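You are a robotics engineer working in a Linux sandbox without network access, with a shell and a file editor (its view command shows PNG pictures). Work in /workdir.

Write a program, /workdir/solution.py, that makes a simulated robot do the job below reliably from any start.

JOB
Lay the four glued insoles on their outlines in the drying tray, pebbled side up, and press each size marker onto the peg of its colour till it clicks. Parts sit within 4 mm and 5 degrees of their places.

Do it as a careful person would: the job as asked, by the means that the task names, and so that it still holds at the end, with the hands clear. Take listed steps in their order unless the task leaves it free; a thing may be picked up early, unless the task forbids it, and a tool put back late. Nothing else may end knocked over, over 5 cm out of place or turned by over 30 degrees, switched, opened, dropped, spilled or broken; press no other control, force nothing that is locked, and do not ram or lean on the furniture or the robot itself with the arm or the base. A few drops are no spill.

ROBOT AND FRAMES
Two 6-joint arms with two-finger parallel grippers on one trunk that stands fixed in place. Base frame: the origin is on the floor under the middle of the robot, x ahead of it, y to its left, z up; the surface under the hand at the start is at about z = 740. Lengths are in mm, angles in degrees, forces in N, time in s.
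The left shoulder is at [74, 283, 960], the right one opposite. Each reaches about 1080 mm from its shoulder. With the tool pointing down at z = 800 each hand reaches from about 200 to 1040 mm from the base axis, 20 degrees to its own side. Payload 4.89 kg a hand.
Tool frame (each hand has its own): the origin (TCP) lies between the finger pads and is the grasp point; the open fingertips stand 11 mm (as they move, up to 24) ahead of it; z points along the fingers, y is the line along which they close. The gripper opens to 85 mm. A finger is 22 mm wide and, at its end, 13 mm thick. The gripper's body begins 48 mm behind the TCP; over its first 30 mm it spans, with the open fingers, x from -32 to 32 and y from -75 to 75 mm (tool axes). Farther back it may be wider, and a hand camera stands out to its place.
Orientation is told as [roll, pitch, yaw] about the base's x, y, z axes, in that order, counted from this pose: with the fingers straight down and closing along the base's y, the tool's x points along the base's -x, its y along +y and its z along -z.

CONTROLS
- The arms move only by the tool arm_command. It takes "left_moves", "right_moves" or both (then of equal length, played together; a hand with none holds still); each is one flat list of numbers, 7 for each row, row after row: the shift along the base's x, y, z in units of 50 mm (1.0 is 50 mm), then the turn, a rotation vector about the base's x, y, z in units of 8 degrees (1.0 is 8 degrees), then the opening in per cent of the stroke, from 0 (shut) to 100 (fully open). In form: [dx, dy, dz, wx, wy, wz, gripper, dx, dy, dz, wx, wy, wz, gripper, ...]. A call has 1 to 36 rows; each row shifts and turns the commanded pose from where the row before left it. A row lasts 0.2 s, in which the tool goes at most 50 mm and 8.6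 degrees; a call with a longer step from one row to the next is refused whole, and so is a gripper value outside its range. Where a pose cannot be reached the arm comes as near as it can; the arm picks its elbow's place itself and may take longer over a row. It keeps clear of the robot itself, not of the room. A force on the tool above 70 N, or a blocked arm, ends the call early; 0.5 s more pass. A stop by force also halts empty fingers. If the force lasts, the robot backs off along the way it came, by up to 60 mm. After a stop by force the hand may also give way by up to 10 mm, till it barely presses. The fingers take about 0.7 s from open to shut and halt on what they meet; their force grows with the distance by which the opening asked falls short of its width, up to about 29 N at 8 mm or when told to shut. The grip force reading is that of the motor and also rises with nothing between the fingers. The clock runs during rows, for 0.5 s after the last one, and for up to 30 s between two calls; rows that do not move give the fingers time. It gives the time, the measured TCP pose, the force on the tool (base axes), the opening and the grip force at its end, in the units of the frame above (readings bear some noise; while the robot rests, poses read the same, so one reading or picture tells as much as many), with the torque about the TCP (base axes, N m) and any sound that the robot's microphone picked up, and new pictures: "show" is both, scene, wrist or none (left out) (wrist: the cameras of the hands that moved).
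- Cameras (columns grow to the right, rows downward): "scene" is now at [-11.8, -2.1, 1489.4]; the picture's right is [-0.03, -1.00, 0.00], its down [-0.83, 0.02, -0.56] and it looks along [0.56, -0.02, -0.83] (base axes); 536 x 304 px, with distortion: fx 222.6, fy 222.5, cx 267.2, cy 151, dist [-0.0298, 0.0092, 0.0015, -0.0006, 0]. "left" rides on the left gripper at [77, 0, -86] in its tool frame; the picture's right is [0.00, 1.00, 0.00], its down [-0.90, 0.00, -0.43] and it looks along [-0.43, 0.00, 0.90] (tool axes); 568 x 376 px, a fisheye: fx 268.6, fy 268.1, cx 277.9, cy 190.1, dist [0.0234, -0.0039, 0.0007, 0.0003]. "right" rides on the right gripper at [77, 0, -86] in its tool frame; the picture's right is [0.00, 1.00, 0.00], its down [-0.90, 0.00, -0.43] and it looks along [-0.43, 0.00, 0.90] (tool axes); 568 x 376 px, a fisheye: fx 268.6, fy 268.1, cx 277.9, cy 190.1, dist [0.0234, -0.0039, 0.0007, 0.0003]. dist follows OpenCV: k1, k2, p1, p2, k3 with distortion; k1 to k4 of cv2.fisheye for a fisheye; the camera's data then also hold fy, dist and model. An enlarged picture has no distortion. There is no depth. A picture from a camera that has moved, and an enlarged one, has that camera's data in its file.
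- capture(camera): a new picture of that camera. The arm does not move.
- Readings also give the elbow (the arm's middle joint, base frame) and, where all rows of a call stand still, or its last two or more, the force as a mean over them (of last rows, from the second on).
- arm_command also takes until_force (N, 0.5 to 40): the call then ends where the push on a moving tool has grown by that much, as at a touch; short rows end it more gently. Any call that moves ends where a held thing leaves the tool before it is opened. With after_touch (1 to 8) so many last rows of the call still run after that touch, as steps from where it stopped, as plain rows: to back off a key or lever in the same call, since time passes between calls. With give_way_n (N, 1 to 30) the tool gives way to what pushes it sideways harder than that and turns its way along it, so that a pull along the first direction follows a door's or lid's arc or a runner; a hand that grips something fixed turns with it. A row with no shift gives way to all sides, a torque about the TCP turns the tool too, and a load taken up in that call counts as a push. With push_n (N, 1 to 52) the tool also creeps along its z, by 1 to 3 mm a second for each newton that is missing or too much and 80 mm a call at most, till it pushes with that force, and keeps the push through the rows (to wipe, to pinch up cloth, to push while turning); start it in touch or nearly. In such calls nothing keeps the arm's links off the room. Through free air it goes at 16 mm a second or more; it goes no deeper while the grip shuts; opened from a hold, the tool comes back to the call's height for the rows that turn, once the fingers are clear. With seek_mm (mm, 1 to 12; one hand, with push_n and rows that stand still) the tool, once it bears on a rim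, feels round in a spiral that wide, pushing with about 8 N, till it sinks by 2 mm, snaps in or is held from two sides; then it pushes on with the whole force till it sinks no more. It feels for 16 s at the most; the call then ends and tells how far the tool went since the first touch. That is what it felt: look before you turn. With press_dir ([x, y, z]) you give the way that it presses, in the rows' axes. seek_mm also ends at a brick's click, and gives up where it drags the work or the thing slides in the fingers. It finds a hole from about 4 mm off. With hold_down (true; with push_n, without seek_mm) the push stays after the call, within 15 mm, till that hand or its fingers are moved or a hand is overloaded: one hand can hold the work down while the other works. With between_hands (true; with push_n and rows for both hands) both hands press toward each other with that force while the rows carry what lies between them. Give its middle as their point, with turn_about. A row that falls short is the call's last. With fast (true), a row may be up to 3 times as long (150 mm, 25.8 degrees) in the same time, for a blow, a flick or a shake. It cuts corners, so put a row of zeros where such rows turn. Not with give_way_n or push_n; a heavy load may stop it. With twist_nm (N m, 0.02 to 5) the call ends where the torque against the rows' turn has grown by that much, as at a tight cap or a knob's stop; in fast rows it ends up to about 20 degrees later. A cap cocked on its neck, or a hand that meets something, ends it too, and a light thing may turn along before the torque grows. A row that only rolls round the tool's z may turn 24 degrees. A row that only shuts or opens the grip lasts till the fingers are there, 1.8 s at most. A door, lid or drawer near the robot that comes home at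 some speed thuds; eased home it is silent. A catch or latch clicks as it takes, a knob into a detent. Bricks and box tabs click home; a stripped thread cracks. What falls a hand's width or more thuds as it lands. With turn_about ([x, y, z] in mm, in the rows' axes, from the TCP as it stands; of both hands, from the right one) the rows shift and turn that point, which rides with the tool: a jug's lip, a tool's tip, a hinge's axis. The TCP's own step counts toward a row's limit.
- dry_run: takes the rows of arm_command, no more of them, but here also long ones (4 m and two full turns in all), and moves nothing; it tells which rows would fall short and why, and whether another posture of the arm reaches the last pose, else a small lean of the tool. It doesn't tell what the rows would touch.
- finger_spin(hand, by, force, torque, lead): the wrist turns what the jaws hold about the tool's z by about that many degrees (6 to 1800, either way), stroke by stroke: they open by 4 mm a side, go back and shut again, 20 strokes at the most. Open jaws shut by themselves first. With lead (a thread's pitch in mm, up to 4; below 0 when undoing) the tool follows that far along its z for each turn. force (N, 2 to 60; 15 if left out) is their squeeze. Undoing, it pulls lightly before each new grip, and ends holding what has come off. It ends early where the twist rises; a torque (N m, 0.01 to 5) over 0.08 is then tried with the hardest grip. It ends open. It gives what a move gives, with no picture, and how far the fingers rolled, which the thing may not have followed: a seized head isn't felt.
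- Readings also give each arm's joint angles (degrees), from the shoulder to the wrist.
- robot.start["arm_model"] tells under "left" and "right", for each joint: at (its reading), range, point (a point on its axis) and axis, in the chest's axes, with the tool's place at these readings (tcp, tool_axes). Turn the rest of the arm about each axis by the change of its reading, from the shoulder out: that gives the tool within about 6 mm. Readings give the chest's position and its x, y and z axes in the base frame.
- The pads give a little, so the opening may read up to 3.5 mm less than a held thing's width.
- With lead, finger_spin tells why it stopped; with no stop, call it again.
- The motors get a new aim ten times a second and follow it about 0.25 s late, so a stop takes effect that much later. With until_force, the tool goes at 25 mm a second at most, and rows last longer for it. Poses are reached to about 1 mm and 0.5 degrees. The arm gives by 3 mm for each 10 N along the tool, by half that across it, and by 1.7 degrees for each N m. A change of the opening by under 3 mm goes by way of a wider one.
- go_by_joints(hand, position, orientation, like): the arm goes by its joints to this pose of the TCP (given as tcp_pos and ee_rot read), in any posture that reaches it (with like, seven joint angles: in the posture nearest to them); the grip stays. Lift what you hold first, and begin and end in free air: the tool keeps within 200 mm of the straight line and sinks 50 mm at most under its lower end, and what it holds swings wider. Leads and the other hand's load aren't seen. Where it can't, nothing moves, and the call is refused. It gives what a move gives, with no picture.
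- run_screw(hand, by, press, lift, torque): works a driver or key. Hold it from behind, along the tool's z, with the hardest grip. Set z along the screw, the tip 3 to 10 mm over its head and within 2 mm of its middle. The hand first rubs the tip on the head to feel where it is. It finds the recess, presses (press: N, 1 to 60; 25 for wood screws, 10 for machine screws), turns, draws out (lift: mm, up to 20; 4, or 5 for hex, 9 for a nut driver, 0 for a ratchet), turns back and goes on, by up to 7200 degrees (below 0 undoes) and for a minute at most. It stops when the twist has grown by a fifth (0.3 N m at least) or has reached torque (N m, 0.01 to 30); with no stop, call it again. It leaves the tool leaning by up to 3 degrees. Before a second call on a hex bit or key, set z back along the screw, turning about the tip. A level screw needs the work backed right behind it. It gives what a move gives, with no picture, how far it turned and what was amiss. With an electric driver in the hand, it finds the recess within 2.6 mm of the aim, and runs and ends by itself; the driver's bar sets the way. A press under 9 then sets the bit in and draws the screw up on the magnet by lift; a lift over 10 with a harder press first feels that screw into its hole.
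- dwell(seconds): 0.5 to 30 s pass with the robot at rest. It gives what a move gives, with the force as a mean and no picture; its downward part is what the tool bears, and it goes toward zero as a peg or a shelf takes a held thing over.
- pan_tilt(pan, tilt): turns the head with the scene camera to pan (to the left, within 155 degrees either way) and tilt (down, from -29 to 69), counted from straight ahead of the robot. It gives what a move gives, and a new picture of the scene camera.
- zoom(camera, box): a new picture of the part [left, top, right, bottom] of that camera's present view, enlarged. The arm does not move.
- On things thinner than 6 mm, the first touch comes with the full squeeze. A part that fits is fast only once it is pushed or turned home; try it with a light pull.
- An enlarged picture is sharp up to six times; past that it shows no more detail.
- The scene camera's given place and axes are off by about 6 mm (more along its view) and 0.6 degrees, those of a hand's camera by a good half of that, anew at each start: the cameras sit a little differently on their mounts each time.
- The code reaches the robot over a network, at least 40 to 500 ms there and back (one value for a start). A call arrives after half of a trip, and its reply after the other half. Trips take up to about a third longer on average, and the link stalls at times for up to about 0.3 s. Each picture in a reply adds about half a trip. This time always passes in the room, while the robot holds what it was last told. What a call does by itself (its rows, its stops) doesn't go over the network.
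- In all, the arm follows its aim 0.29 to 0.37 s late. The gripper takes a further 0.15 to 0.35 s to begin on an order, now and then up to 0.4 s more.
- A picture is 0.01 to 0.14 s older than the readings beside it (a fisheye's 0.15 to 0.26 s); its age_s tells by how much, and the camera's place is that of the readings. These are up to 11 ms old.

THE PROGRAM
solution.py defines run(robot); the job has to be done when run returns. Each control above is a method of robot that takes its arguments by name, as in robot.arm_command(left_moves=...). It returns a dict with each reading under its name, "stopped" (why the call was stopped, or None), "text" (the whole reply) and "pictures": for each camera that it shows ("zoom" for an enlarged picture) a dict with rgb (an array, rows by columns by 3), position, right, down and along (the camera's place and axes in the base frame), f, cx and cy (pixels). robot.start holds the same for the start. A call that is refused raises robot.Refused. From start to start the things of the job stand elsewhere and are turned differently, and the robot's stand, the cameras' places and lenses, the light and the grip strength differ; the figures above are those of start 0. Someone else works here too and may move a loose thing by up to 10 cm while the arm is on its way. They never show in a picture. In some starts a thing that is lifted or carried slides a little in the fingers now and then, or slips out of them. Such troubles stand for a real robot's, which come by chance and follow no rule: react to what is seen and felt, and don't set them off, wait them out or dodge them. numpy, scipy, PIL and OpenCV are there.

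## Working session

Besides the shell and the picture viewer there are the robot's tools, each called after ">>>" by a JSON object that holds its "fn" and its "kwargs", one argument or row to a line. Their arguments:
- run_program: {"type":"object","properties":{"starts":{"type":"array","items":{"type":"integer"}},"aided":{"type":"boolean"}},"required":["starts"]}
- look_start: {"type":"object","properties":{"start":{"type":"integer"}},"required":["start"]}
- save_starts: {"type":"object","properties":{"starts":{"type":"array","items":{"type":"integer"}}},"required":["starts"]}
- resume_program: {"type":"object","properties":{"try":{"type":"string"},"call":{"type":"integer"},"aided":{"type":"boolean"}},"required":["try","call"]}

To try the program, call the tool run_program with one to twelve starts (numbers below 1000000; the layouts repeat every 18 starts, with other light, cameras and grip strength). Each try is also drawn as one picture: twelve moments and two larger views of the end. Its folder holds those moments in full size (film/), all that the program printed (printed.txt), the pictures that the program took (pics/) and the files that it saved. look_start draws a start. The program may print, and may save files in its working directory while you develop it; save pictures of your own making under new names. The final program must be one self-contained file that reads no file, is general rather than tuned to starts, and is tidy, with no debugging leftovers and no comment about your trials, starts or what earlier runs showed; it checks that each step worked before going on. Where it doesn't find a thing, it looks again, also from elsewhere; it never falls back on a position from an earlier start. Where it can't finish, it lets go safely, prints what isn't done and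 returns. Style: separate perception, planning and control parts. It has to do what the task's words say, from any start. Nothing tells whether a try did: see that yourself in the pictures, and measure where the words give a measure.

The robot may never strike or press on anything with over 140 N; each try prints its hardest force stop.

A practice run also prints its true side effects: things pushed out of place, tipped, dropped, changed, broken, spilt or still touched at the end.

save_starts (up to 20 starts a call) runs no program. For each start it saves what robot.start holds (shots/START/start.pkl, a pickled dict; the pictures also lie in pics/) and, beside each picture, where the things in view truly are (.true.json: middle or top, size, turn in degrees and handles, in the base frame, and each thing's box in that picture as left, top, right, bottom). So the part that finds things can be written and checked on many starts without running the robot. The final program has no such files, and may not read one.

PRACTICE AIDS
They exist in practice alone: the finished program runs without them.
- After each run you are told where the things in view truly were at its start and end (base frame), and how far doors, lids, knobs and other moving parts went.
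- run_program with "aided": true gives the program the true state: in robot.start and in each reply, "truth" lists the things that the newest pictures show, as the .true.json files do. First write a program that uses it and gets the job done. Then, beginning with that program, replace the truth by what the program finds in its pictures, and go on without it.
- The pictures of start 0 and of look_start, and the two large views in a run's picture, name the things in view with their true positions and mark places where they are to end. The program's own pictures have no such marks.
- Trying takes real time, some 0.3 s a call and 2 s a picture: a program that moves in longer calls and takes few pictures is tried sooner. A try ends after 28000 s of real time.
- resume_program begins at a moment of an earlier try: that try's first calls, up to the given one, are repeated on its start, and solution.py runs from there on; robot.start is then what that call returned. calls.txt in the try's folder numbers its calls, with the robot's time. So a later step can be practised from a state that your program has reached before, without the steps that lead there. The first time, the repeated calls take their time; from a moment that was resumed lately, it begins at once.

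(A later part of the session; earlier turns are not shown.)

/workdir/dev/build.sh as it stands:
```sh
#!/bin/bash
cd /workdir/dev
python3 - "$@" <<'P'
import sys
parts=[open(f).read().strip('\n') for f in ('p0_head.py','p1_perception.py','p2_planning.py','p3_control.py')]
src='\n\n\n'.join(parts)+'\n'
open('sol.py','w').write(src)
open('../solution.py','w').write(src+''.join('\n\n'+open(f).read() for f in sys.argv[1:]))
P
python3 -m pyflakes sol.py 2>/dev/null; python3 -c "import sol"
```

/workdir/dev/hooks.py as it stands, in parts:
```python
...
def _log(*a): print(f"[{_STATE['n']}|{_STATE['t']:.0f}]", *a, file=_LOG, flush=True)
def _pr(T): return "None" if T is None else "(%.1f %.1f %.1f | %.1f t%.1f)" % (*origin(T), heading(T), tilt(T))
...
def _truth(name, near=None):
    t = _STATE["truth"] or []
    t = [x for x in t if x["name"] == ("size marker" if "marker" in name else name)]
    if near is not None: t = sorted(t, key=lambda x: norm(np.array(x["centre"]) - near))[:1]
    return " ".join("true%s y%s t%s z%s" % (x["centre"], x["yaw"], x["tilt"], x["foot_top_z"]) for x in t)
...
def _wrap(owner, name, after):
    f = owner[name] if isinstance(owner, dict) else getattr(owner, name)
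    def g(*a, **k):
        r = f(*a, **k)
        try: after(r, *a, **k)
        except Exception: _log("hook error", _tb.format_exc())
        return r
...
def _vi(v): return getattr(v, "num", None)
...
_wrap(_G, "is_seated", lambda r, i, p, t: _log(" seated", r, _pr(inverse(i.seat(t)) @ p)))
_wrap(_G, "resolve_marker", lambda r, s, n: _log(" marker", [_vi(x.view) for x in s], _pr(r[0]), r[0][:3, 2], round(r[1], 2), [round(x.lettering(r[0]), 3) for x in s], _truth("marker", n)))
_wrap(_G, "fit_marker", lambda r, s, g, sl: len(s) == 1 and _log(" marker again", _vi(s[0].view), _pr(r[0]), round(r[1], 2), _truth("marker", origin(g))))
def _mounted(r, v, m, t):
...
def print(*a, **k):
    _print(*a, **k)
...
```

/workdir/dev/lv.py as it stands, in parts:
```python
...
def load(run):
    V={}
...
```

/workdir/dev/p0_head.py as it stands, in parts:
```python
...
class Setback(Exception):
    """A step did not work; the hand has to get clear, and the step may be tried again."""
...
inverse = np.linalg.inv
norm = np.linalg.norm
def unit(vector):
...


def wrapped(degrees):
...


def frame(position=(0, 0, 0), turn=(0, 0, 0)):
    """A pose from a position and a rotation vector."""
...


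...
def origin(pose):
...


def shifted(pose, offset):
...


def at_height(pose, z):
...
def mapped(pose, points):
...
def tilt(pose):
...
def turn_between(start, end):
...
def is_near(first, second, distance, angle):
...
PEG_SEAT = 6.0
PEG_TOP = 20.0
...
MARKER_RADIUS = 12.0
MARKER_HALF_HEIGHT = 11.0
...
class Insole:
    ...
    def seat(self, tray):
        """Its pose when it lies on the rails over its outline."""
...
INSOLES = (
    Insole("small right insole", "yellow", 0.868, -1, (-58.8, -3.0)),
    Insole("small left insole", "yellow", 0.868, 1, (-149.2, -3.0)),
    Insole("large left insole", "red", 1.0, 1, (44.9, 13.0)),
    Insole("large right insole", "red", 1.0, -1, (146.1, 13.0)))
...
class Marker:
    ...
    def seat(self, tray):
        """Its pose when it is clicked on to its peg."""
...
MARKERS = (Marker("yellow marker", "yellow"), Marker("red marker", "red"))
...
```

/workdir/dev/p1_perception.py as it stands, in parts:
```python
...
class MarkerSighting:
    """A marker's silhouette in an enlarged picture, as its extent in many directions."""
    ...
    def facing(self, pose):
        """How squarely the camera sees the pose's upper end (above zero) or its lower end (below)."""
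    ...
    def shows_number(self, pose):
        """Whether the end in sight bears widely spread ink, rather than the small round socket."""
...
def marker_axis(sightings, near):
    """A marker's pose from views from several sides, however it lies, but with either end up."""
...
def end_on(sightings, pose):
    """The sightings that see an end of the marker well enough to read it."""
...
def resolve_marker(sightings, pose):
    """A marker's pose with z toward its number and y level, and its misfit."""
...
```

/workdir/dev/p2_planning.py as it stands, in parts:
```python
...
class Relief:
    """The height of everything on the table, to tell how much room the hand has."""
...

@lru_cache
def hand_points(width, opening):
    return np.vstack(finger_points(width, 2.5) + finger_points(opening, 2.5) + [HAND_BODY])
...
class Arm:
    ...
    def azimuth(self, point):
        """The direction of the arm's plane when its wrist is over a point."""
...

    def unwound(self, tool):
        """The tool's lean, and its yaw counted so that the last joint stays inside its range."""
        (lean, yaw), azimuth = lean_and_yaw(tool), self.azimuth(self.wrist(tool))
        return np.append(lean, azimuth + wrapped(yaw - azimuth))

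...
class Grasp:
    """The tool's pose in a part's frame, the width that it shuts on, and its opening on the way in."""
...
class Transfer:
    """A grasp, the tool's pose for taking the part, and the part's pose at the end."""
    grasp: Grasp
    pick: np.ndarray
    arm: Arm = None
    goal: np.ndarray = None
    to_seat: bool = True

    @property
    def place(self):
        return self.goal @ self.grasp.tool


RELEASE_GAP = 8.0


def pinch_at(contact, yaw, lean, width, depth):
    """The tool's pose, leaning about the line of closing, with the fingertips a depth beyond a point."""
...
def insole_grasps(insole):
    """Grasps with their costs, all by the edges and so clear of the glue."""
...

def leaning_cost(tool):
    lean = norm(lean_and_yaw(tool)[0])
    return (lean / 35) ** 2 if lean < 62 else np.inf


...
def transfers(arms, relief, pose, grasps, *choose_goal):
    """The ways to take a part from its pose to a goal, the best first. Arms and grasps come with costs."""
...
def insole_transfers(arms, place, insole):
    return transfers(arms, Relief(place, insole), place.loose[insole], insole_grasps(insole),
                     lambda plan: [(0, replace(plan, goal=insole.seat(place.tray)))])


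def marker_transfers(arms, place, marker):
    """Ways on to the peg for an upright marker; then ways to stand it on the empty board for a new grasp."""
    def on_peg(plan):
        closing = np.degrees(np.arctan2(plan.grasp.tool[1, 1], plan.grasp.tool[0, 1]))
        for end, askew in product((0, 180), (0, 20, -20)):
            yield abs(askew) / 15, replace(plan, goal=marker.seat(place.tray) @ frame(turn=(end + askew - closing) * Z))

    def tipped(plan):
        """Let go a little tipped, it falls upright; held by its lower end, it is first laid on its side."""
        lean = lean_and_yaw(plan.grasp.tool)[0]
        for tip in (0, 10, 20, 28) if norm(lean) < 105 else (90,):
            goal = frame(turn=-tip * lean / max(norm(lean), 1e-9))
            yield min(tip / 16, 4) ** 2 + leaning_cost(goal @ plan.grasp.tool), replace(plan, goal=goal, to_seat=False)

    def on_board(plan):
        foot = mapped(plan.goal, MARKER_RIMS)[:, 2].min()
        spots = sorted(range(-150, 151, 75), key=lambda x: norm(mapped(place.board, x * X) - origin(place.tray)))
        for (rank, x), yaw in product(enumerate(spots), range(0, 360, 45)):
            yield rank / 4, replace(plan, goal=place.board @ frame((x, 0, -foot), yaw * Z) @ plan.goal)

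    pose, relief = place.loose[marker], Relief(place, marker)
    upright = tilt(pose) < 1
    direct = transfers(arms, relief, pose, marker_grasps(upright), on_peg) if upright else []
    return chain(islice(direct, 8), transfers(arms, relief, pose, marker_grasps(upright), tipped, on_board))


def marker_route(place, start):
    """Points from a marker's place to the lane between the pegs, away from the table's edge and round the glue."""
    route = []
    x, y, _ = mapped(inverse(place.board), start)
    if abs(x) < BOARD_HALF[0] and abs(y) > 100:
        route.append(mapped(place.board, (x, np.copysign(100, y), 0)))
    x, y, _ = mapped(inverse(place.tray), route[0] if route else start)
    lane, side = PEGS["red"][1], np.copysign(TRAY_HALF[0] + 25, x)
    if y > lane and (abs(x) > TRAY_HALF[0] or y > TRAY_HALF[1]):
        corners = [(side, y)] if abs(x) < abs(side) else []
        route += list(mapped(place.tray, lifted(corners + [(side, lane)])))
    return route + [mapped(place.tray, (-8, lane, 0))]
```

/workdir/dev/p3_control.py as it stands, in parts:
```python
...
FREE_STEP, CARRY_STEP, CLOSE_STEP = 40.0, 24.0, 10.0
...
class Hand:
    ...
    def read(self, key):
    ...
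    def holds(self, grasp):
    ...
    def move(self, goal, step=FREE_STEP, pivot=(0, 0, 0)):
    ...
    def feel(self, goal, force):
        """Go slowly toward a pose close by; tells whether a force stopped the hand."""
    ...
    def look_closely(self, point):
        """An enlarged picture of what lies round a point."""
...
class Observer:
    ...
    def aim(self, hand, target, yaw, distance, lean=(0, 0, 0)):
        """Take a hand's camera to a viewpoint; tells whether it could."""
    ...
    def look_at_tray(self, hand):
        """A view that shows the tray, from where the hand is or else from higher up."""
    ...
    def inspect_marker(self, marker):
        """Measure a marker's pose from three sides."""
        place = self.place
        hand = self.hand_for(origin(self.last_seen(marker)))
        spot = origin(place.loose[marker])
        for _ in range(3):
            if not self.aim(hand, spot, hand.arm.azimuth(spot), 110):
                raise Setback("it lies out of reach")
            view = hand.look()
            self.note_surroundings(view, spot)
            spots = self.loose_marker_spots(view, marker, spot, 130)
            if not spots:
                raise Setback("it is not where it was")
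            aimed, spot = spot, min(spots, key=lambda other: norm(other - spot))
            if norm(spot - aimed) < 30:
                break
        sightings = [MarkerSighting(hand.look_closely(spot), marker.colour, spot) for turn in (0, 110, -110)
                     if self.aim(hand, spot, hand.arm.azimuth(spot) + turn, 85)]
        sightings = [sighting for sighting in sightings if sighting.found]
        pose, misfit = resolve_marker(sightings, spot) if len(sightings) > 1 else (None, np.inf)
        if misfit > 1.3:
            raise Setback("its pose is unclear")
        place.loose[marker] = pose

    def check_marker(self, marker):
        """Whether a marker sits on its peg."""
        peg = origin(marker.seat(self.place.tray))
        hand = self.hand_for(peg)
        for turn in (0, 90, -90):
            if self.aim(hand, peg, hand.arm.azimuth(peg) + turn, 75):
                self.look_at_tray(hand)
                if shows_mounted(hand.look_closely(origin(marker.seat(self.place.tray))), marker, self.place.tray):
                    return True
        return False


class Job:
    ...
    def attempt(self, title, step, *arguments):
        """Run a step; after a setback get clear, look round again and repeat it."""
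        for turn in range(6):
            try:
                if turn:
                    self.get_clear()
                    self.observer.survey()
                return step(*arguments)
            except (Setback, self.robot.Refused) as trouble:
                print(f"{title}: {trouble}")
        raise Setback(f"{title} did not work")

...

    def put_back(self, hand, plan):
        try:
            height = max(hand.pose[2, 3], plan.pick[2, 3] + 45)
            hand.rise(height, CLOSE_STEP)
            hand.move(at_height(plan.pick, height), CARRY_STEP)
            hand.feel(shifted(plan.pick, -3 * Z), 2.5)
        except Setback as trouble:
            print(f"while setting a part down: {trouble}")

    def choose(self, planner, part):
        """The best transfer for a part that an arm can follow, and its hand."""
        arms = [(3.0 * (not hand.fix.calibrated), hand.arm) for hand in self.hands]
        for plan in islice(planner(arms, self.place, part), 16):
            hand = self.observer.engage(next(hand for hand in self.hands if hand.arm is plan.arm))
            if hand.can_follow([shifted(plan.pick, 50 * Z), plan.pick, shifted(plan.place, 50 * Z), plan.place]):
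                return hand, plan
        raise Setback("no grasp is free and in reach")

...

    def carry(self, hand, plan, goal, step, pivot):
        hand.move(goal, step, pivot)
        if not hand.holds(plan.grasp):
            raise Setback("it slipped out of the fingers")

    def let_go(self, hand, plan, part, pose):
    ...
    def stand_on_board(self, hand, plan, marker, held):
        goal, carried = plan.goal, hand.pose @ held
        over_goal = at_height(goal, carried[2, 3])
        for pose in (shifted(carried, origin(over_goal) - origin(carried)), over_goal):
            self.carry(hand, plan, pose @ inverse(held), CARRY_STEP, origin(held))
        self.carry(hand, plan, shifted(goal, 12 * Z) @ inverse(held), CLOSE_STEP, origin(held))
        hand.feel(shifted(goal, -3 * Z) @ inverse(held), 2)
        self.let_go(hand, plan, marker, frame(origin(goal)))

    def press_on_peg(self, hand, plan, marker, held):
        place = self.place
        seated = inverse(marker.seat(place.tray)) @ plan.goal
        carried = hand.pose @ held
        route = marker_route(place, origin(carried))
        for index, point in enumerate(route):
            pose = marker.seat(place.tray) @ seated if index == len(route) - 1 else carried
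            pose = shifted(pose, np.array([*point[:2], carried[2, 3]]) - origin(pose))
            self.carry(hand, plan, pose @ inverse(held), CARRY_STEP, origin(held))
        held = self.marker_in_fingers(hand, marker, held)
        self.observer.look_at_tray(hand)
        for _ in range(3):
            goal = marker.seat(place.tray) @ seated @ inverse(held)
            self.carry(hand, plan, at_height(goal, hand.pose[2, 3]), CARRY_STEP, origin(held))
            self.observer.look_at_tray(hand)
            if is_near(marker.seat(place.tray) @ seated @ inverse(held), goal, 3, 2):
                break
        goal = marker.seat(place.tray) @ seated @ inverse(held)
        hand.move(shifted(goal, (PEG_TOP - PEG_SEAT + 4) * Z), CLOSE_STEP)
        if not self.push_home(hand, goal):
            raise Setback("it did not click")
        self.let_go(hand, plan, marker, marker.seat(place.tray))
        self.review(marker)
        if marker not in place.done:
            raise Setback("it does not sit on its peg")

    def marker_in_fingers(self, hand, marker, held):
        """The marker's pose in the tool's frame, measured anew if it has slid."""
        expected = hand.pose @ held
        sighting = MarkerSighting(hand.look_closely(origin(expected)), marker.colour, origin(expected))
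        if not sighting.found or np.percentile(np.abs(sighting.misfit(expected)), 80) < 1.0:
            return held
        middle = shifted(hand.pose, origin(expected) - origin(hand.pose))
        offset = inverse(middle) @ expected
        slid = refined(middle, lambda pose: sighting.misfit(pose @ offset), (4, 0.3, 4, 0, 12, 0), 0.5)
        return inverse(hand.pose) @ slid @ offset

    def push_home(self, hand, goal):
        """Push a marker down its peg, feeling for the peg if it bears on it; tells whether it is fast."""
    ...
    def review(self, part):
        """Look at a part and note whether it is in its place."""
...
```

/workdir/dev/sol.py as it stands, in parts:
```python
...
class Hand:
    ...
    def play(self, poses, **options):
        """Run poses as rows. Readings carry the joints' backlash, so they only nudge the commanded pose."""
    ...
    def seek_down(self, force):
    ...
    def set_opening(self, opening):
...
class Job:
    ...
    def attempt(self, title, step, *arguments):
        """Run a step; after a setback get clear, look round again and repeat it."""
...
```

```bash
cd /workdir/dev; python3 - <<'E'
def sub(f, a, b):
    s = open(f).read(); assert s.count(a) == 1, (f, a, s.count(a)); open(f, 'w').write(s.replace(a, b))
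def between(f, a, b, new):
    s = open(f).read(); i = s.index(a); j = s.index(b, i); open(f, 'w').write(s[:i] + new + s[j:])
P = 'p2_planning.py'
between(P, "@lru_cache\ndef marker_grasps", "def leaning_cost", '''def side_grasps(pose):
    """Grasps round a marker with their costs. Unless it stands on an end, the fingers close along its level y."""
    width = 2 * MARKER_RADIUS
    if tilt(pose) < 1:
        choices = product(range(0, 360, 15), (0, 8, -8, 16, -16), (7, 4, 0, -3), (0,), (18, 8))
    elif tilt(pose) > 179:
        choices = product(range(0, 360, 15), (125, 135, 145, -125, -135, -145), (7, 5, 3), (0, -4), (18, 8))
    else:
        choices = product((0, 180), range(-180, 180, 10), (7, 5, 3), (0, 4, -4), (18, 8))
    return [((abs(lean) / 10 if tilt(pose) < 1 else 0) + (7 - depth) * 0.3 + abs(offset) / 10 + (18 - gap) / 5,
             Grasp(pinch_at(offset * Z, yaw, lean, width, depth), width, width + gap))
            for yaw, lean, depth, offset, gap in choices]


def end_grasps():
    """Grasps by both ends of a lying marker, with their costs."""
    width = 2 * MARKER_HALF_HEIGHT
    return [(abs(lean) / 10 + (7 - depth) * 0.3 + (18 - gap) / 5,
             Grasp(inverse(MARKER_ON_ITS_SIDE) @ pinch_at((0, 0, 0), yaw, lean, width, depth), width, width + gap))
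            for yaw, lean, depth, gap in product((90, -90), (0, 15, -15, 30, -30), (7, 4, 1), (18, 8))]


''')
sub(P, "RELEASE_GAP = 8.0\n", "RELEASE_GAP = 8.0\nMARKER_ON_ITS_SIDE = frame(turn=90 * Y)\n")
between(P, "    pose, relief = place.loose[marker], Relief(place, marker)", "def marker_route", '''    def on_its_side(plan):
        yield 0, replace(plan, goal=MARKER_ON_ITS_SIDE, to_seat=False)

    pose, relief = place.loose[marker], Relief(place, marker)
    if tilt(pose) < 1:
        yield from islice(transfers(arms, relief, pose, side_grasps(pose), on_peg), PLANS_TO_TRY)
    yield from islice(transfers(arms, relief, pose, side_grasps(pose), tipped, on_board), PLANS_TO_TRY)
    yield from islice(transfers(arms, relief, pose, end_grasps(), on_its_side, on_board), PLANS_TO_TRY)


''')
between(P, "    return transfers(arms, Relief(place, insole)", "def marker_transfers", '''    def on_outline(plan):
        yield 0, replace(plan, goal=insole.seat(place.tray))

    return islice(transfers(arms, Relief(place, insole), place.loose[insole], insole_grasps(insole), on_outline),
                  PLANS_TO_TRY)


''')
sub(P, "RELEASE_GAP = 8.0\n", "PLANS_TO_TRY = 12\nRELEASE_GAP = 8.0\n")
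sub(P, '"""Ways on to the peg for an upright marker; then ways to stand it on the empty board for a new grasp."""',
       '"""Ways on to the peg for an upright marker; then ways to set it on the empty board for a new grasp."""')
sub(P, "    to_seat: bool = True\n", "    to_seat: bool = True\n    trail: tuple = ()\n")
sub(P, '"""A grasp, the tool\'s pose for taking the part, and the part\'s pose at the end."""', '"""A grasp, the tool\'s pose for taking the part, the part\'s pose at the end, and the way gone so far."""')
C = 'p3_control.py'
sub(C, "for plan in islice(planner(arms, self.place, part), 16):", "for plan in planner(arms, self.place, part):")
between(C, "        sightings = [MarkerSighting(hand.look_closely(spot), marker.colour, spot) for turn", "    def check_marker", '''        sightings = [self.sight_marker(hand, marker, spot, hand.arm.azimuth(spot) + turn) for turn in (0, 110, -110)]
        sightings = [sighting for sighting in sightings if sighting]
        if len(sightings) < 2:
            raise Setback("it is not seen from two sides")
        pose = marker_axis(sightings, spot)
        for yaw, lean in hand.arm.end_views(pose):
            if not end_on(sightings, pose):
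                sightings += filter(None, [self.sight_marker(hand, marker, origin(pose), yaw, lean)])
        pose, misfit = resolve_marker(sightings, pose)
        if misfit > 1.4 or not end_on(sightings, pose):
            raise Setback("its pose is unclear")
        place.loose[marker] = pose

    def sight_marker(self, hand, marker, spot, yaw, lean=(0, 0, 0)):
        if self.aim(hand, spot, yaw, 85, lean):
            sighting = MarkerSighting(hand.look_closely(spot), marker.colour, spot)
            return sighting if sighting.found else None
        return None

''')
sub(P, "    def unwound(self, tool):", '''    def end_views(self, marker):
        """Yaws and leans that turn the hand's camera toward either end of a marker, the handiest first."""
        def view(way):
            way = unit(way * (1, 1, 0) + 1e-6 * X)
            return np.degrees(np.arctan2(-way[1], -way[0])), 25 * np.cross(Z, way)

        views = [view(side * marker[:3, 2]) for side in (1, -1)]
        return sorted(views, key=lambda each: abs(wrapped(each[0] - self.azimuth(origin(marker)))))

    def unwound(self, tool):''')
sub(C, "        for turn in range(6):\n            try:", "        for turn in range(8):\n            try:")
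between(C, "    def put_back(self, hand, plan):", "    def choose", '''    def put_back(self, hand, plan):
        try:
            height = max(pose[2, 3] for pose in (hand.commanded, *plan.trail))
            for pose in (hand.commanded, *plan.trail[::-1]):
                if not is_near(at_height(pose, height), hand.commanded, 3, 2):
                    hand.move(at_height(pose, height), CARRY_STEP)
            hand.feel(shifted(plan.pick, -3 * Z), 2.5)
        except Setback as trouble:
            print(f"while setting a part down: {trouble}")

''')
sub(C, "        hand.move(goal, step, pivot)\n        if not hand.holds(plan.grasp):", "        hand.move(goal, step, pivot)\n        plan.trail += (goal,)\n        if not hand.holds(plan.grasp):")
between(C, "    def press_on_peg(self", "    def marker_in_fingers", '''    def press_on_peg(self, hand, plan, marker, held):
        place, carried = self.place, hand.pose @ held
        seated = inverse(marker.seat(place.tray)) @ plan.goal
        *route, lane = [np.array([*point[:2], carried[2, 3]]) for point in marker_route(place, origin(carried))]
        for point in route:
            self.carry(hand, plan, shifted(carried, point - origin(carried)) @ inverse(held), CARRY_STEP, origin(held))
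        for _ in range(3):
            self.carry(hand, plan, shifted(plan.goal, lane - origin(plan.goal)) @ inverse(held), CARRY_STEP, origin(held))
            held = self.marker_in_fingers(hand, marker, held)
            goal = self.align_marker(hand, plan, marker, seated @ inverse(held))
            if self.push_home(hand, goal):
                break
            self.carry(hand, plan, at_height(hand.commanded, plan.trail[-1][2, 3]), CLOSE_STEP)
        else:
            raise Setback("it did not click")
        self.let_go(hand, plan, marker, marker.seat(place.tray))
        self.review(marker)
        if marker not in place.done:
            raise Setback("it does not sit on its peg")

    def align_marker(self, hand, plan, marker, tool_on_seat):
        """Bring a held marker just over its peg; gives the tool's pose at which it will be home."""
        self.observer.look_at_tray(hand)
        for _ in range(3):
            aimed = marker.seat(self.place.tray) @ tool_on_seat
            self.carry(hand, plan, at_height(aimed, hand.pose[2, 3]), CARRY_STEP)
            self.observer.look_at_tray(hand)
            goal = marker.seat(self.place.tray) @ tool_on_seat
            if is_near(goal, aimed, 3, 2):
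                hand.move(shifted(goal, (PEG_TOP - PEG_SEAT + 4) * Z), CLOSE_STEP)
                return goal
        raise Setback("the tray does not stay in place")

''')
sub(C, "def carry(self, hand, plan, goal, step, pivot):", "def carry(self, hand, plan, goal, step, pivot=(0, 0, 0)):")
sub(C, "self.let_go(hand, plan, marker, frame(origin(goal)))", "self.let_go(hand, plan, marker, goal)")
H = 'hooks.py'
between(H, '_wrap(_G, "resolve_marker"', '_wrap(_G, "fit_marker"', '''_wrap(_G, "resolve_marker", lambda r, s, n: _log(" marker", [_vi(x.view) for x in s], _pr(r[0]), r[0][:3, 2], round(r[1], 2), [(float(round(x.facing(r[0]), 2)), int(x.shows_number(r[0]))) for x in s], _truth("marker", origin(n))))
''')
E
python3 - <<'E'
import pickle,json,glob
for s in range(18):
    d=pickle.load(open(f'/workdir/shots/{s}/start.pkl','rb'))
    t=json.load(open(glob.glob(f'/workdir/shots/{s}/**/*scene*.true.json',recursive=True)[0]))
    t=t if isinstance(t,list) else t.get('things',t)
    print(s,d['right_tcp_pos'],[(x['name'][:11],x['centre'],x.get('tilt')) for x in t if x['name'] in('size marker','drying tray','insole board')], [ (x['name'][:7],x['centre'][1]) for x in t if x['name'].endswith('t insole')])
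E
```

```text
0 [542.0, -144.0, 995.6] [('drying tray', [538.0, -197.0, 753.0], 0), ('size marker', [339.0, 93.0, 751.0], 0), ('size marker', [382.0, 275.0, 759.0], 0), ('insole boar', [515.0, 235.0, 750.0], 0)] [('small l', 284.0), ('small r', 80.0), ('large l', 182.0), ('large r', 390.0)]
1 [544.3, -253.2, 1065.9] [('drying tray', [574.0, -305.0, 753.0], 0), ('size marker', [408.0, -69.0, 755.0], 24), ('size marker', [402.0, 146.0, 752.0], 88), ('insole boar', [565.0, 135.0, 750.0], 0)] [('small l', 184.0), ('small r', -20.0), ('large l', 82.0), ('large r', 290.0)]
2 [709.8, -319.6, 991.9] [('drying tray', [587.0, -344.0, 753.0], 0), ('size marker', [404.0, 1.0, 751.0], 0), ('size marker', [421.0, 261.0, 759.0], 0), ('insole boar', [565.0, 85.0, 750.0], 0)] [('small l', 134.0), ('small r', -70.0), ('large l', 32.0), ('large r', 240.0)]
3 [587.8, -353.0, 1013.0] [('drying tray', [469.0, -348.0, 753.0], 0), ('size marker', [308.0, -28.0, 755.0], 23), ('size marker', [328.0, 244.0, 759.0], 0), ('insole boar', [465.0, 85.0, 750.0], 0)] [('small l', 134.0), ('small r', -70.0), ('large l', 32.0), ('large r', 240.0)]
4 [666.5, -373.2, 1051.3] [('drying tray', [412.0, -258.0, 753.0], 0), ('size marker', [237.0, 139.0, 751.0], 0), ('size marker', [272.0, 35.0, 759.0], 0), ('insole boar', [415.0, 185.0, 750.0], 0)] [('small l', 234.0), ('small r', 30.0), ('large l', 132.0), ('large r', 340.0)]
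5 [608.5, -271.1, 1017.1] [('drying tray', [542.0, -251.0, 753.0], 0), ('size marker', [389.0, 72.0, 751.0], 0), ('size marker', [392.0, 254.0, 751.0], 0), ('insole boar', [565.0, 185.0, 750.0], 0)] [('small l', 234.0), ('small r', 30.0), ('large l', 132.0), ('large r', 340.0)]
6 [658.5, -272.4, 984.6] [('drying tray', [592.0, -257.0, 753.0], 0), ('size marker', [392.0, 103.0, 751.0], 0), ('size marker', [402.0, 6.0, 751.0], 0), ('insole boar', [565.0, 185.0, 750.0], 0)] [('small l', 234.0), ('small r', 30.0), ('large l', 132.0), ('large r', 340.0)]
7 [652.0, -274.5, 1019.5] [('drying tray', [500.0, -253.0, 753.0], 0), ('size marker', [344.0, 79.0, 751.0], 0), ('size marker', [409.0, 19.0, 759.0], 0), ('insole boar', [520.0, 185.0, 750.0], 0)] [('small l', 234.0), ('small r', 30.0), ('large l', 132.0), ('large r', 340.0)]
8 [593.0, -323.6, 1020.6] [('drying tray', [516.0, -320.0, 753.0], 0), ('size marker', [415.0, 200.0, 759.0], 0), ('size marker', [380.0, 246.0, 752.0], 90), ('insole boar', [544.0, 120.0, 750.0], 0)] [('small l', 169.0), ('small r', -36.0), ('large l', 67.0), ('large r', 275.0)]
9 [596.4, -297.1, 983.1] [('drying tray', [617.0, -346.0, 753.0], 0), ('size marker', [445.0, 264.0, 751.0], 0), ('size marker', [486.0, 130.0, 759.0], 0), ('insole boar', [615.0, 85.0, 750.0], 0)] [('small l', 134.0), ('small r', -70.0), ('large l', 32.0), ('large r', 240.0)]
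10 [640.3, -448.8, 1012.4] [('drying tray', [515.0, -355.0, 753.0], 0), ('size marker', [344.0, -10.0, 751.0], 0), ('size marker', [391.0, 257.0, 759.0], 0), ('insole boar', [535.0, 83.0, 750.0], 0)] [('small l', 133.0), ('small r', -72.0), ('large l', 31.0), ('large r', 238.0)]
11 [545.9, -127.1, 977.3] [('drying tray', [515.0, -205.0, 753.0], 0), ('size marker', [355.0, 376.0, 752.0], 90), ('size marker', [342.0, 223.0, 751.0], 0), ('insole boar', [515.0, 235.0, 750.0], 0)] [('small l', 284.0), ('small r', 80.0), ('large l', 182.0), ('large r', 390.0)]
12 [582.3, -227.7, 1065.8] [('drying tray', [595.0, -246.0, 753.0], 0), ('size marker', [401.0, 144.0, 751.0], 0), ('size marker', [428.0, 38.0, 759.0], 0), ('insole boar', [565.0, 185.0, 750.0], 0)] [('small l', 234.0), ('small r', 30.0), ('large l', 132.0), ('large r', 340.0)]
13 [643.0, -228.2, 995.6] [('drying tray', [565.0, -255.0, 753.0], 0), ('size marker', [438.0, 38.0, 759.0], 0), ('size marker', [393.0, 117.0, 751.0], 0), ('insole boar', [565.0, 185.0, 750.0], 0)] [('small l', 234.0), ('small r', 30.0), ('large l', 132.0), ('large r', 340.0)]
14 [553.0, -415.7, 1018.1] [('drying tray', [531.0, -457.0, 753.0], 0), ('size marker', [419.0, -196.0, 751.0], 0), ('size marker', [357.0, 133.0, 755.0], 25), ('insole boar', [515.0, 35.0, 750.0], 0)] [('small l', 84.0), ('small r', -120.0), ('large l', -18.0), ('large r', 190.0)]
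15 [600.6, -315.4, 1044.9] [('drying tray', [574.0, -347.0, 753.0], 0), ('size marker', [455.0, -79.0, 759.0], 0), ('size marker', [408.0, 252.0, 751.0], 0), ('insole boar', [580.0, 100.0, 750.0], 0)] [('small l', 149.0), ('small r', -55.0), ('large l', 47.0), ('large r', 255.0)]
16 [518.5, -293.1, 1069.2] [('drying tray', [436.0, -352.0, 753.0], 0), ('size marker', [241.0, -73.0, 751.0], 0), ('size marker', [260.0, 123.0, 755.0], 27), ('insole boar', [415.0, 85.0, 750.0], 0)] [('small l', 134.0), ('small r', -70.0), ('large l', 32.0), ('large r', 240.0)]
17 [512.8, -226.5, 1084.9] [('drying tray', [454.0, -252.0, 753.0], 0), ('size marker', [297.0, 148.0, 751.0], 0), ('size marker', [289.0, 206.0, 751.0], 0), ('insole boar', [465.0, 185.0, 750.0], 0)] [('small l', 234.0), ('small r', 30.0), ('large l', 132.0), ('large r', 340.0)]
```

```bash
cd /workdir/dev; cat > exp.py <<'E'
# ---- experiments ----
def _z(hand):
    c = hand.robot.capture(camera=hand.name)
    return [(x["centre"], x["tilt"], x["foot_top_z"]) for x in c.get("truth", []) if x["name"] == "size marker" and norm(np.array(x["centre"]) - origin(hand.pose)) < 60]
def _state(tag, hand, goal):
    _log("EXP", tag, origin(hand.pose) - origin(goal), turn_between(goal, hand.pose), "F", hand.read("wrist_force"), "heard", hand.reading.get("heard"), "|", (hand.reading.get("stopped") or "")[:100])
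def _pull_steps(hand, goal, n=4):
    base = hand.commanded
    for i in range(1, n + 1):
        hand.robot.arm_command(**{hand.name + "_moves": [0, 0, 0.02, 0, 0, 0, 0]})
        hand.reading = hand.robot.dwell(seconds=0.5); _state("pull %d" % i, hand, goal)
        if hand.read("wrist_force")[2] < -6: break
    hand.reading = hand.robot.arm_command(**{hand.name + "_moves": [0, 0, -0.02 * i, 0, 0, 0, 0]}); hand.commanded = hand.pose
def _exp_push(modes):
    modes = iter(modes)
    def push_home(self, hand, goal):
        mode, off = next(modes)
        if mode == "give":
            hand.feel(shifted(goal, 2.5 * Z), 6); _state("partial", hand, goal); _log("EXP", _z(hand))
            _pull_steps(hand, goal)
            hand.move(shifted(goal, 18 * Z), CLOSE_STEP)
        hand.move(shifted(goal, (*off, 18)), CLOSE_STEP)
        hand.feel(shifted(goal, (*off, -3)), 6); _state("first", hand, goal)
        if mode == "give":
            hand.play([hand.commanded] * 15, push_n=8, give_way_n=1.5)
        else:
            hand.seek_down(10)
        _state(mode, hand, goal); _log("EXP", hand.reading["text"].split("\n")[-4:], _z(hand)); hand.commanded = hand.pose
        hand.feel(shifted(hand.commanded, -6 * Z), 12); _state("again", hand, goal); _log("EXP", _z(hand))
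        _pull_steps(hand, goal); _log("EXP", _z(hand))
        return True
    return push_home
def _drop(plan_list):
    """plan_list: {(part name, nth carry call): target function}"""
    real_carry, real_pick = Job.carry, Job.pick_up
    st = dict(part=None, n={})
    def pick_up(self, hand, plan, part, la):
        st["part"] = part; st["held"] = r = real_pick(self, hand, plan, part, la); return r
    def carry(self, hand, plan, goal, step, pivot=(0, 0, 0)):
        part = st["part"]; k = st["n"][part.name] = st["n"].get(part.name, 0) + 1
        f = plan_list.get((part.name, k))
        if f:
            now = hand.pose @ st["held"]; p, turn = f(self.place, now)
            target = shifted(frame(turn=turn) @ now, np.array([p[0], p[1], now[2, 3]]) - origin(frame(turn=turn) @ now))
            hand.move(target @ inverse(st["held"]), step, pivot); hand.set_opening(plan.grasp.width + 8)
            _log("EXP dropped", part.name, _pr(target)); raise Setback("dropped on purpose")
        return real_carry(self, hand, plan, goal, step, pivot)
    Job.carry, Job.pick_up = carry, pick_up
_run2 = run
def run(robot):
    key = round(robot.start["right_tcp_pos"][0])
    def markers_only(self):
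        self.attempt("survey", self.observer.survey)
        for m in MARKERS: self.attempt(m.name, self.mount_marker, m)
    if key in (710,):
        Job.carry_out = markers_only; Job.push_home = _exp_push([("give", (1.5, 1.5)), ("seek", (-2, 1.5))])
    if key in (608, 609):
        Job.carry_out = markers_only; Job.push_home = _exp_push([("seek", (1.5, -1.5)), ("give", (-2.5, -1.5))])
    if key == 593:
        _drop({("yellow marker", 2): lambda pl, now: (mapped(pl.tray, (-150, -128, 0)), (0, 40, 0))})
    if key == 582:
        _drop({("small right insole", 2): lambda pl, now: (mapped(pl.tray, (-110, 0, 0)), (0, 0, 0)),
               ("small left insole", 2): lambda pl, now: (origin(pl.loose[INSOLES[2]]) + (0, 25, 0), (0, 0, 0)),
               ("large right insole", 2): lambda pl, now: (mapped(pl.tray, (-20, 10, 0)), (0, 0, 0))})
    _run2(robot)
E
./build.sh hooks.py exp.py; python3 -c "
import sys; sys.path.insert(0,'..'); import solution"; rm -f log.txt
```

```text
(no output)
```

>>> {"fn": "run_program", "kwargs": {
  "starts": [2,5,8,12,14],
  "aided": true
}}

```text
start 2: the program ran to its end; ended at 260 s after 134 calls; force stops 0; side effects: none; picture: runs/011_start2/film.png
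truly, at the start (base frame, mm): drying tray middle [587.0, -344.0, 753.0], turned -90.0 degrees; small left insole middle [577.0, 134.0, 764.0], turned -92.0 degrees; small right insole middle [585.0, -70.0, 764.0], turned -91.0 degrees; large left insole middle [581.0, 32.0, 764.0], turned -88.0 degrees; large right insole middle [581.0, 240.0, 764.0], turned -89.0 degrees; size marker middle [404.0, 1.0, 751.0], turned 95.0 degrees; size marker middle [421.0, 261.0, 759.0], turned 107.0 degrees; drying tray leaflet middle [868.0, -117.0, 873.0], turned -94.0 degrees; insole board middle [565.0, 85.0, 750.0], turned -90.0 degrees; sample label middle [733.0, 455.0, 815.0], turned -90.0 degrees; label feeder middle [771.0, 455.0, 777.0], turned -90.0 degrees; orange-banded insole pair middle [632.0, 470.0, 749.0], turned -178.0 degrees; green-banded insole pair middle [538.0, 470.0, 749.0], turned 178.0 degrees
truly, at the end (base frame, mm): drying tray middle [587.0, -344.0, 753.0], turned -90.0 degrees; small left insole middle [577.0, 134.0, 764.0], turned -92.0 degrees; small right insole middle [585.0, -70.0, 764.0], turned -91.0 degrees; large left insole middle [581.0, 32.0, 764.0], turned -88.0 degrees; large right insole middle [581.0, 240.0, 764.0], turned -89.0 degrees; size marker middle [461.0, -240.0, 763.0], turned 95.0 degrees; size marker middle [462.0, -439.0, 764.0], turned 107.0 degrees; sample box right inner wall middle [539.0, 653.0, 741.0], turned to 0.0 degrees (shut 90.0, open 0.0); sample box right front ear middle [448.0, 747.0, 741.0], turned to -0.0 degrees (shut 90.0, open 0.0); sample box right wall top middle [539.0, 692.0, 741.0], turned to 0.0 degrees (shut 90.0, open 0.0); yellow duster middle [551.0, -724.0, 754.0]; yellow-banded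 insole pair middle [444.0, 470.0, 749.0], turned -177.0 degrees; sample box right outer wall middle [539.0, 732.0, 741.0], turned to -0.0 degrees (shut 90.0, open 0.0); green-banded insole pair middle [538.0, 470.0, 749.0], turned 178.0 degrees; sample box right back ear middle [631.0, 747.0, 741.0], turned to 0.0 degrees (shut 90.0, open 0.0); orange-banded insole pair middle [632.0, 470.0, 749.0], turned -178.0 degrees
truly, parts that move: sample box right inner wall turns from 90 (shut) to 0 (open) degrees: 0 at the start, 0 to 0 on the way, 0 at the end; sample box right front ear turns from 90 (shut) to 0 (open) degrees: -0 at the start, -0 to -0 on the way, -0 at the end; sample box right wall top turns from 90 (shut) to 0 (open) degrees: 0 at the start, 0 to 0 on the way, 0 at the end; sample box right outer wall turns from 90 (shut) to 0 (open) degrees: -0 at the start, -0 to -0 on the way, -0 at the end; sample box right back ear turns from 90 (shut) to 0 (open) degrees: 0 at the start, 0 to 0 on the way, 0 at the end; sample box front wall turns from 90 (shut) to 0 (open) degrees: -0 at the start, -0 to -0 on the way, -0 at the end
Not done: small right insole, small left insole, large left insole, large right insole
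calls 134 real 382 sim 259.6 {'arm_command': [71, 242.4], 'pan_tilt': [1, 2.7], 'zoom': [13, 28.9], 'dry_run': [17, 17.4], 'capture': [20, 46.7], 'dwell': [12, 23.6]} cpu 20

start 5: the program ran to its end; ended at 626 s after 284 calls; force stops 0; side effects: dr mark large on the floor; picture: runs/011_start5/film.png
truly, at the start (base frame, mm): drying tray middle [542.0, -251.0, 753.0], turned -88.0 degrees; small left insole middle [577.0, 234.0, 764.0], turned -92.0 degrees; small right insole middle [585.0, 30.0, 764.0], turned -91.0 degrees; large left insole middle [581.0, 132.0, 764.0], turned -88.0 degrees; large right insole middle [581.0, 340.0, 764.0], turned -89.0 degrees; size marker middle [389.0, 72.0, 751.0], turned 23.0 degrees; size marker middle [392.0, 254.0, 751.0], turned -140.0 degrees; sample label middle [733.0, 555.0, 815.0], turned -90.0 degrees; label feeder middle [771.0, 554.0, 777.0], turned -90.0 degrees; orange-banded insole pair middle [632.0, 569.0, 749.0], turned -178.0 degrees; green-banded insole pair middle [538.0, 570.0, 749.0], turned 178.0 degrees; insole board middle [565.0, 185.0, 750.0], turned -90.0 degrees; drying tray leaflet middle [867.0, -26.0, 873.0], turned -90.0 degrees; yellow-banded insole pair middle [444.0, 569.0, 749.0], turned -177.0 degrees; yellow duster middle [550.0, -624.0, 754.0]
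truly, at the end (base frame, mm): drying tray middle [541.0, -251.0, 753.0], turned -88.0 degrees; small left insole middle [577.0, 234.0, 764.0], turned -92.0 degrees; small right insole middle [585.0, 30.0, 764.0], turned -91.0 degrees; large left insole middle [581.0, 132.0, 764.0], turned -88.0 degrees; large right insole middle [581.0, 340.0, 764.0], turned -89.0 degrees; size marker middle [414.0, -151.0, 764.0], turned 27.0 degrees; size marker middle [656.0, -146.0, 11.0], turned -18.0 degrees; yellow-banded insole pair middle [444.0, 569.0, 749.0], turned -177.0 degrees; yellow duster middle [550.0, -624.0, 754.0]; green-banded insole pair middle [538.0, 570.0, 749.0], turned 178.0 degrees; sample box right inner wall middle [540.0, 753.0, 741.0], turned to 0.0 degrees (shut 90.0, open 0.0); sample box right wall top middle [540.0, 792.0, 741.0], turned to 0.0 degrees (shut 90.0, open 0.0); orange-banded insole pair middle [632.0, 569.0, 749.0], turned -178.0 degrees; sample box right front ear middle [448.0, 847.0, 741.0], turned to -0.0 degrees (shut 90.0, open 0.0); sample box right outer wall middle [540.0, 832.0, 741.0], turned to -0.0 degrees (shut 90.0, open 0.0); sample label middle [733.0, 555.0, 815.0], turned -90.0 degrees
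truly, parts that move: sample box right inner wall turns from 90 (shut) to 0 (open) degrees: 0 at the start, 0 to 0 on the way, 0 at the end; sample box right wall top turns from 90 (shut) to 0 (open) degrees: 0 at the start, 0 to 0 on the way, 0 at the end; sample box right front ear turns from 90 (shut) to 0 (open) degrees: -0 at the start, -0 to -0 on the way, -0 at the end; sample box right outer wall turns from 90 (shut) to 0 (open) degrees: -0 at the start, -0 to -0 on the way, -0 at the end
red marker: it does not sit on its peg
red marker: its pose is unclear
red marker: its pose is unclear
red marker: its pose is unclear
red marker: its pose is unclear
red marker: its pose is unclear
red marker: its pose is unclear
red marker: its pose is unclear
Stopped: red marker did not work.
Not done: small right insole, small left insole, large left insole, large right insole, red marker
calls 284 real 886 sim 625.7 {'arm_command': [124, 488.7], 'pan_tilt': [8, 20.0], 'zoom': [50, 129.3], 'dry_run': [54, 56.2], 'capture': [36, 90.6], 'dwell': [12, 27.7]} cpu 73

start 8: the program ran to its end; ended at 474 s after 218 calls; force stops 0; side effects: none; picture: runs/011_start8/film.png
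truly, at the start (base frame, mm): drying tray middle [516.0, -320.0, 753.0], turned -94.0 degrees; small left insole middle [556.0, 169.0, 764.0], turned -92.0 degrees; small right insole middle [565.0, -36.0, 764.0], turned -91.0 degrees; large left insole middle [560.0, 67.0, 764.0], turned -88.0 degrees; large right insole middle [560.0, 275.0, 764.0], turned -89.0 degrees; size marker middle [415.0, 200.0, 759.0], turned 154.0 degrees; size marker middle [380.0, 246.0, 752.0], turned 92.0 degrees; insole board middle [544.0, 120.0, 750.0], turned -90.0 degrees; sample label middle [683.0, 505.0, 815.0], turned -90.0 degrees; label feeder middle [721.0, 505.0, 777.0], turned -90.0 degrees; drying tray leaflet middle [849.0, -115.0, 873.0], turned -102.0 degrees; orange-banded insole pair middle [582.0, 520.0, 749.0], turned -178.0 degrees; green-banded insole pair middle [488.0, 520.0, 749.0], turned 178.0 degrees; green buffing cloth middle [665.0, -682.0, 762.0]; yellow duster middle [501.0, -674.0, 754.0]
truly, at the end (base frame, mm): drying tray middle [516.0, -320.0, 753.0], turned -94.0 degrees; small left insole middle [524.0, -172.0, 757.0], turned -95.0 degrees; small right insole middle [517.0, -262.0, 757.0], turned -94.0 degrees; large left insole middle [525.0, -366.0, 757.0], turned -95.0 degrees; large right insole middle [518.0, -467.0, 757.0], turned -95.0 degrees; size marker middle [405.0, -189.0, 758.0], turned -116.0 degrees; size marker middle [380.0, 246.0, 752.0], turned 92.0 degrees; yellow duster middle [501.0, -674.0, 754.0]; yellow-banded insole pair middle [394.0, 520.0, 749.0], turned -177.0 degrees; sample box right inner wall middle [489.0, 703.0, 741.0], turned to 0.0 degrees (shut 90.0, open 0.0); green-banded insole pair middle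 [488.0, 520.0, 749.0], turned 178.0 degrees; sample box right wall top middle [489.0, 742.0, 741.0], turned to 0.0 degrees (shut 90.0, open 0.0); sample box right outer wall middle [489.0, 782.0, 741.0], turned to -0.0 degrees (shut 90.0, open 0.0); orange-banded insole pair middle [582.0, 520.0, 749.0], turned -178.0 degrees; sample label middle [683.0, 505.0, 815.0], turned -90.0 degrees; green buffing cloth middle [665.0, -682.0, 762.0]
truly, parts that move: sample box right inner wall turns from 90 (shut) to 0 (open) degrees: 0 at the start, 0 to 0 on the way, 0 at the end; sample box right wall top turns from 90 (shut) to 0 (open) degrees: 0 at the start, 0 to 0 on the way, 0 at the end; sample box right outer wall turns from 90 (shut) to 0 (open) degrees: -0 at the start, -0 to -0 on the way, -0 at the end; sample box right back ear turns from 90 (shut) to 0 (open) degrees: 0 at the start, 0 to 0 on the way, 0 at the end; sample box right front ear turns from 90 (shut) to 0 (open) degrees: -0 at the start, -0 to -0 on the way, -0 at the end
yellow marker: dropped on purpose
yellow marker: it is not where it was
yellow marker: it is not where it was
yellow marker: it is not where it was
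yellow marker: it is not where it was
yellow marker: it is not where it was
yellow marker: it is not where it was
yellow marker: it is not where it was
Stopped: yellow marker did not work.
Not done: yellow marker, red marker
calls 218 real 631 sim 473.6 {'arm_command': [106, 370.8], 'pan_tilt': [8, 20.4], 'zoom': [12, 32.4], 'dry_run': [44, 45.9], 'capture': [48, 109.0]} cpu 54

start 12: the program ran to its end; ended at 529 s after 266 calls; force stops 0; side effects: none; picture: runs/011_start12/film.png
truly, at the start (base frame, mm): drying tray middle [595.0, -246.0, 753.0], turned -90.0 degrees; small left insole middle [577.0, 234.0, 764.0], turned -92.0 degrees; small right insole middle [585.0, 30.0, 764.0], turned -91.0 degrees; large left insole middle [581.0, 132.0, 764.0], turned -88.0 degrees; large right insole middle [581.0, 340.0, 764.0], turned -89.0 degrees; size marker middle [401.0, 144.0, 751.0], turned 134.0 degrees; size marker middle [428.0, 38.0, 759.0], turned -167.0 degrees; insole board middle [565.0, 185.0, 750.0], turned -90.0 degrees; sample label middle [733.0, 555.0, 815.0], turned -90.0 degrees; green-banded insole pair middle [538.0, 570.0, 749.0], turned 178.0 degrees; orange-banded insole pair middle [632.0, 569.0, 749.0], turned -178.0 degrees; yellow-banded insole pair middle [444.0, 569.0, 749.0], turned -177.0 degrees; label feeder middle [771.0, 554.0, 777.0], turned -90.0 degrees; drying tray leaflet middle [907.0, -24.0, 873.0], turned -97.0 degrees
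truly, at the end (base frame, mm): drying tray middle [595.0, -246.0, 753.0], turned -90.0 degrees; small left insole middle [581.0, 153.0, 773.0], turned -93.0 degrees; small right insole middle [592.0, -187.0, 757.0], turned -91.0 degrees; large left insole middle [581.0, 132.0, 764.0], turned -88.0 degrees; large right insole middle [581.0, 340.0, 764.0], turned -89.0 degrees; size marker middle [401.0, 144.0, 751.0], turned 134.0 degrees; size marker middle [428.0, 38.0, 759.0], turned -168.0 degrees; yellow-banded insole pair middle [444.0, 569.0, 749.0], turned -177.0 degrees; yellow duster middle [550.0, -624.0, 754.0]; green-banded insole pair middle [538.0, 570.0, 749.0], turned 178.0 degrees; sample box right inner wall middle [540.0, 753.0, 741.0], turned to 0.0 degrees (shut 90.0, open 0.0); sample box right wall top middle [540.0, 792.0, 741.0], turned to 0.0 degrees (shut 90.0, open 0.0); orange-banded insole pair middle [632.0, 569.0, 749.0], turned -178.0 degrees; sample box right front ear middle [448.0, 847.0, 741.0], turned to -0.0 degrees (shut 90.0, open 0.0); sample box right outer wall middle [540.0, 832.0, 741.0], turned to -0.0 degrees (shut 90.0, open 0.0); sample label middle [733.0, 555.0, 815.0], turned -90.0 degrees
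truly, parts that move: sample box right inner wall turns from 90 (shut) to 0 (open) degrees: 0 at the start, 0 to 0 on the way, 0 at the end; sample box right wall top turns from 90 (shut) to 0 (open) degrees: 0 at the start, 0 to 0 on the way, 0 at the end; sample box right front ear turns from 90 (shut) to 0 (open) degrees: -0 at the start, -0 to -0 on the way, -0 at the end; sample box right outer wall turns from 90 (shut) to 0 (open) degrees: -0 at the start, -0 to -0 on the way, -0 at the end; sample box right back ear turns from 90 (shut) to 0 (open) degrees: 0 at the start, 0 to 0 on the way, 0 at the end
small right insole: dropped on purpose
small left insole: dropped on purpose
small left insole: it is not in sight
small left insole: it is not in sight
small left insole: it is not in sight
small left insole: it is not in sight
small left insole: it is not in sight
small left insole: it is not in sight
small left insole: it is not in sight
Stopped: small left insole did not work.
Not done: small left insole, large left insole, large right insole, yellow marker, red marker
calls 266 real 799 sim 529.2 {'arm_command': [107, 354.4], 'pan_tilt': [9, 20.2], 'zoom': [16, 44.2], 'dry_run': [66, 92.6], 'capture': [68, 154.5]} cpu 131

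start 14: the program ran to its end; ended at 901 s after 373 calls; force stops 0; side effects: none; picture: runs/011_start14/film.png
truly, at the start (base frame, mm): drying tray middle [531.0, -457.0, 753.0], turned 93.0 degrees; small left insole middle [527.0, 84.0, 764.0], turned -92.0 degrees; small right insole middle [535.0, -120.0, 764.0], turned -91.0 degrees; large left insole middle [531.0, -18.0, 764.0], turned -89.0 degrees; large right insole middle [531.0, 190.0, 764.0], turned -89.0 degrees; size marker middle [419.0, -196.0, 751.0], turned 15.0 degrees; size marker middle [357.0, 133.0, 755.0], turned 45.0 degrees; insole board middle [515.0, 35.0, 750.0], turned -90.0 degrees; drying tray leaflet middle [832.0, -219.0, 873.0], turned -94.0 degrees; sample label middle [683.0, 405.0, 815.0], turned -90.0 degrees; yellow duster middle [500.0, -774.0, 754.0]
truly, at the end (base frame, mm): drying tray middle [531.0, -457.0, 753.0], turned 93.0 degrees; small left insole middle [541.0, -604.0, 757.0], turned 93.0 degrees; small right insole middle [537.0, -516.0, 757.0], turned 93.0 degrees; large left insole middle [515.0, -413.0, 757.0], turned 93.0 degrees; large right insole middle [509.0, -312.0, 757.0], turned 93.0 degrees; size marker middle [661.0, -554.0, 763.0], turned -72.0 degrees; size marker middle [358.0, 132.0, 755.0], turned 46.0 degrees; sample box right wall top middle [490.0, 642.0, 741.0], turned to 0.0 degrees (shut 90.0, open 0.0); sample box right inner wall middle [490.0, 603.0, 741.0], turned to 0.0 degrees (shut 90.0, open 0.0); sample box right outer wall middle [490.0, 682.0, 741.0], turned to -0.0 degrees (shut 90.0, open 0.0); yellow duster middle [500.0, -774.0, 754.0]; sample box right back ear middle [581.0,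 697.0, 741.0], turned to 0.0 degrees (shut 90.0, open 0.0); yellow-banded insole pair middle [394.0, 419.0, 749.0], turned -177.0 degrees; green-banded insole pair middle [488.0, 420.0, 749.0], turned 178.0 degrees; sample box middle [490.0, 835.0, 741.0], turned -90.0 degrees; orange-banded insole pair middle [582.0, 419.0, 749.0], turned -178.0 degrees
truly, parts that move: sample box right wall top turns from 90 (shut) to 0 (open) degrees: 0 at the start, 0 to 0 on the way, 0 at the end; sample box right inner wall turns from 90 (shut) to 0 (open) degrees: 0 at the start, 0 to 0 on the way, 0 at the end; sample box right outer wall turns from 90 (shut) to 0 (open) degrees: -0 at the start, -0 to -0 on the way, -0 at the end; sample box right back ear turns from 90 (shut) to 0 (open) degrees: 0 at the start, 0 to 0 on the way, 0 at the end; sample box front wall turns from 90 (shut) to 0 (open) degrees: -0 at the start, -0 to -0 on the way, -0 at the end; sample box right front ear turns from 90 (shut) to 0 (open) degrees: -0 at the start, -0 to -0 on the way, -0 at the end
red marker: it has moved
red marker: it has moved
red marker: it has moved
red marker: it has moved
red marker: it has moved
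red marker: it has moved
red marker: it has moved
red marker: it has moved
Stopped: red marker did not work.
Not done: red marker
calls 373 real 1149 sim 900.7 {'arm_command': [186, 738.3], 'pan_tilt': [8, 18.9], 'zoom': [47, 109.7], 'dry_run': [79, 82.2], 'capture': [53, 126.6]} cpu 73
```

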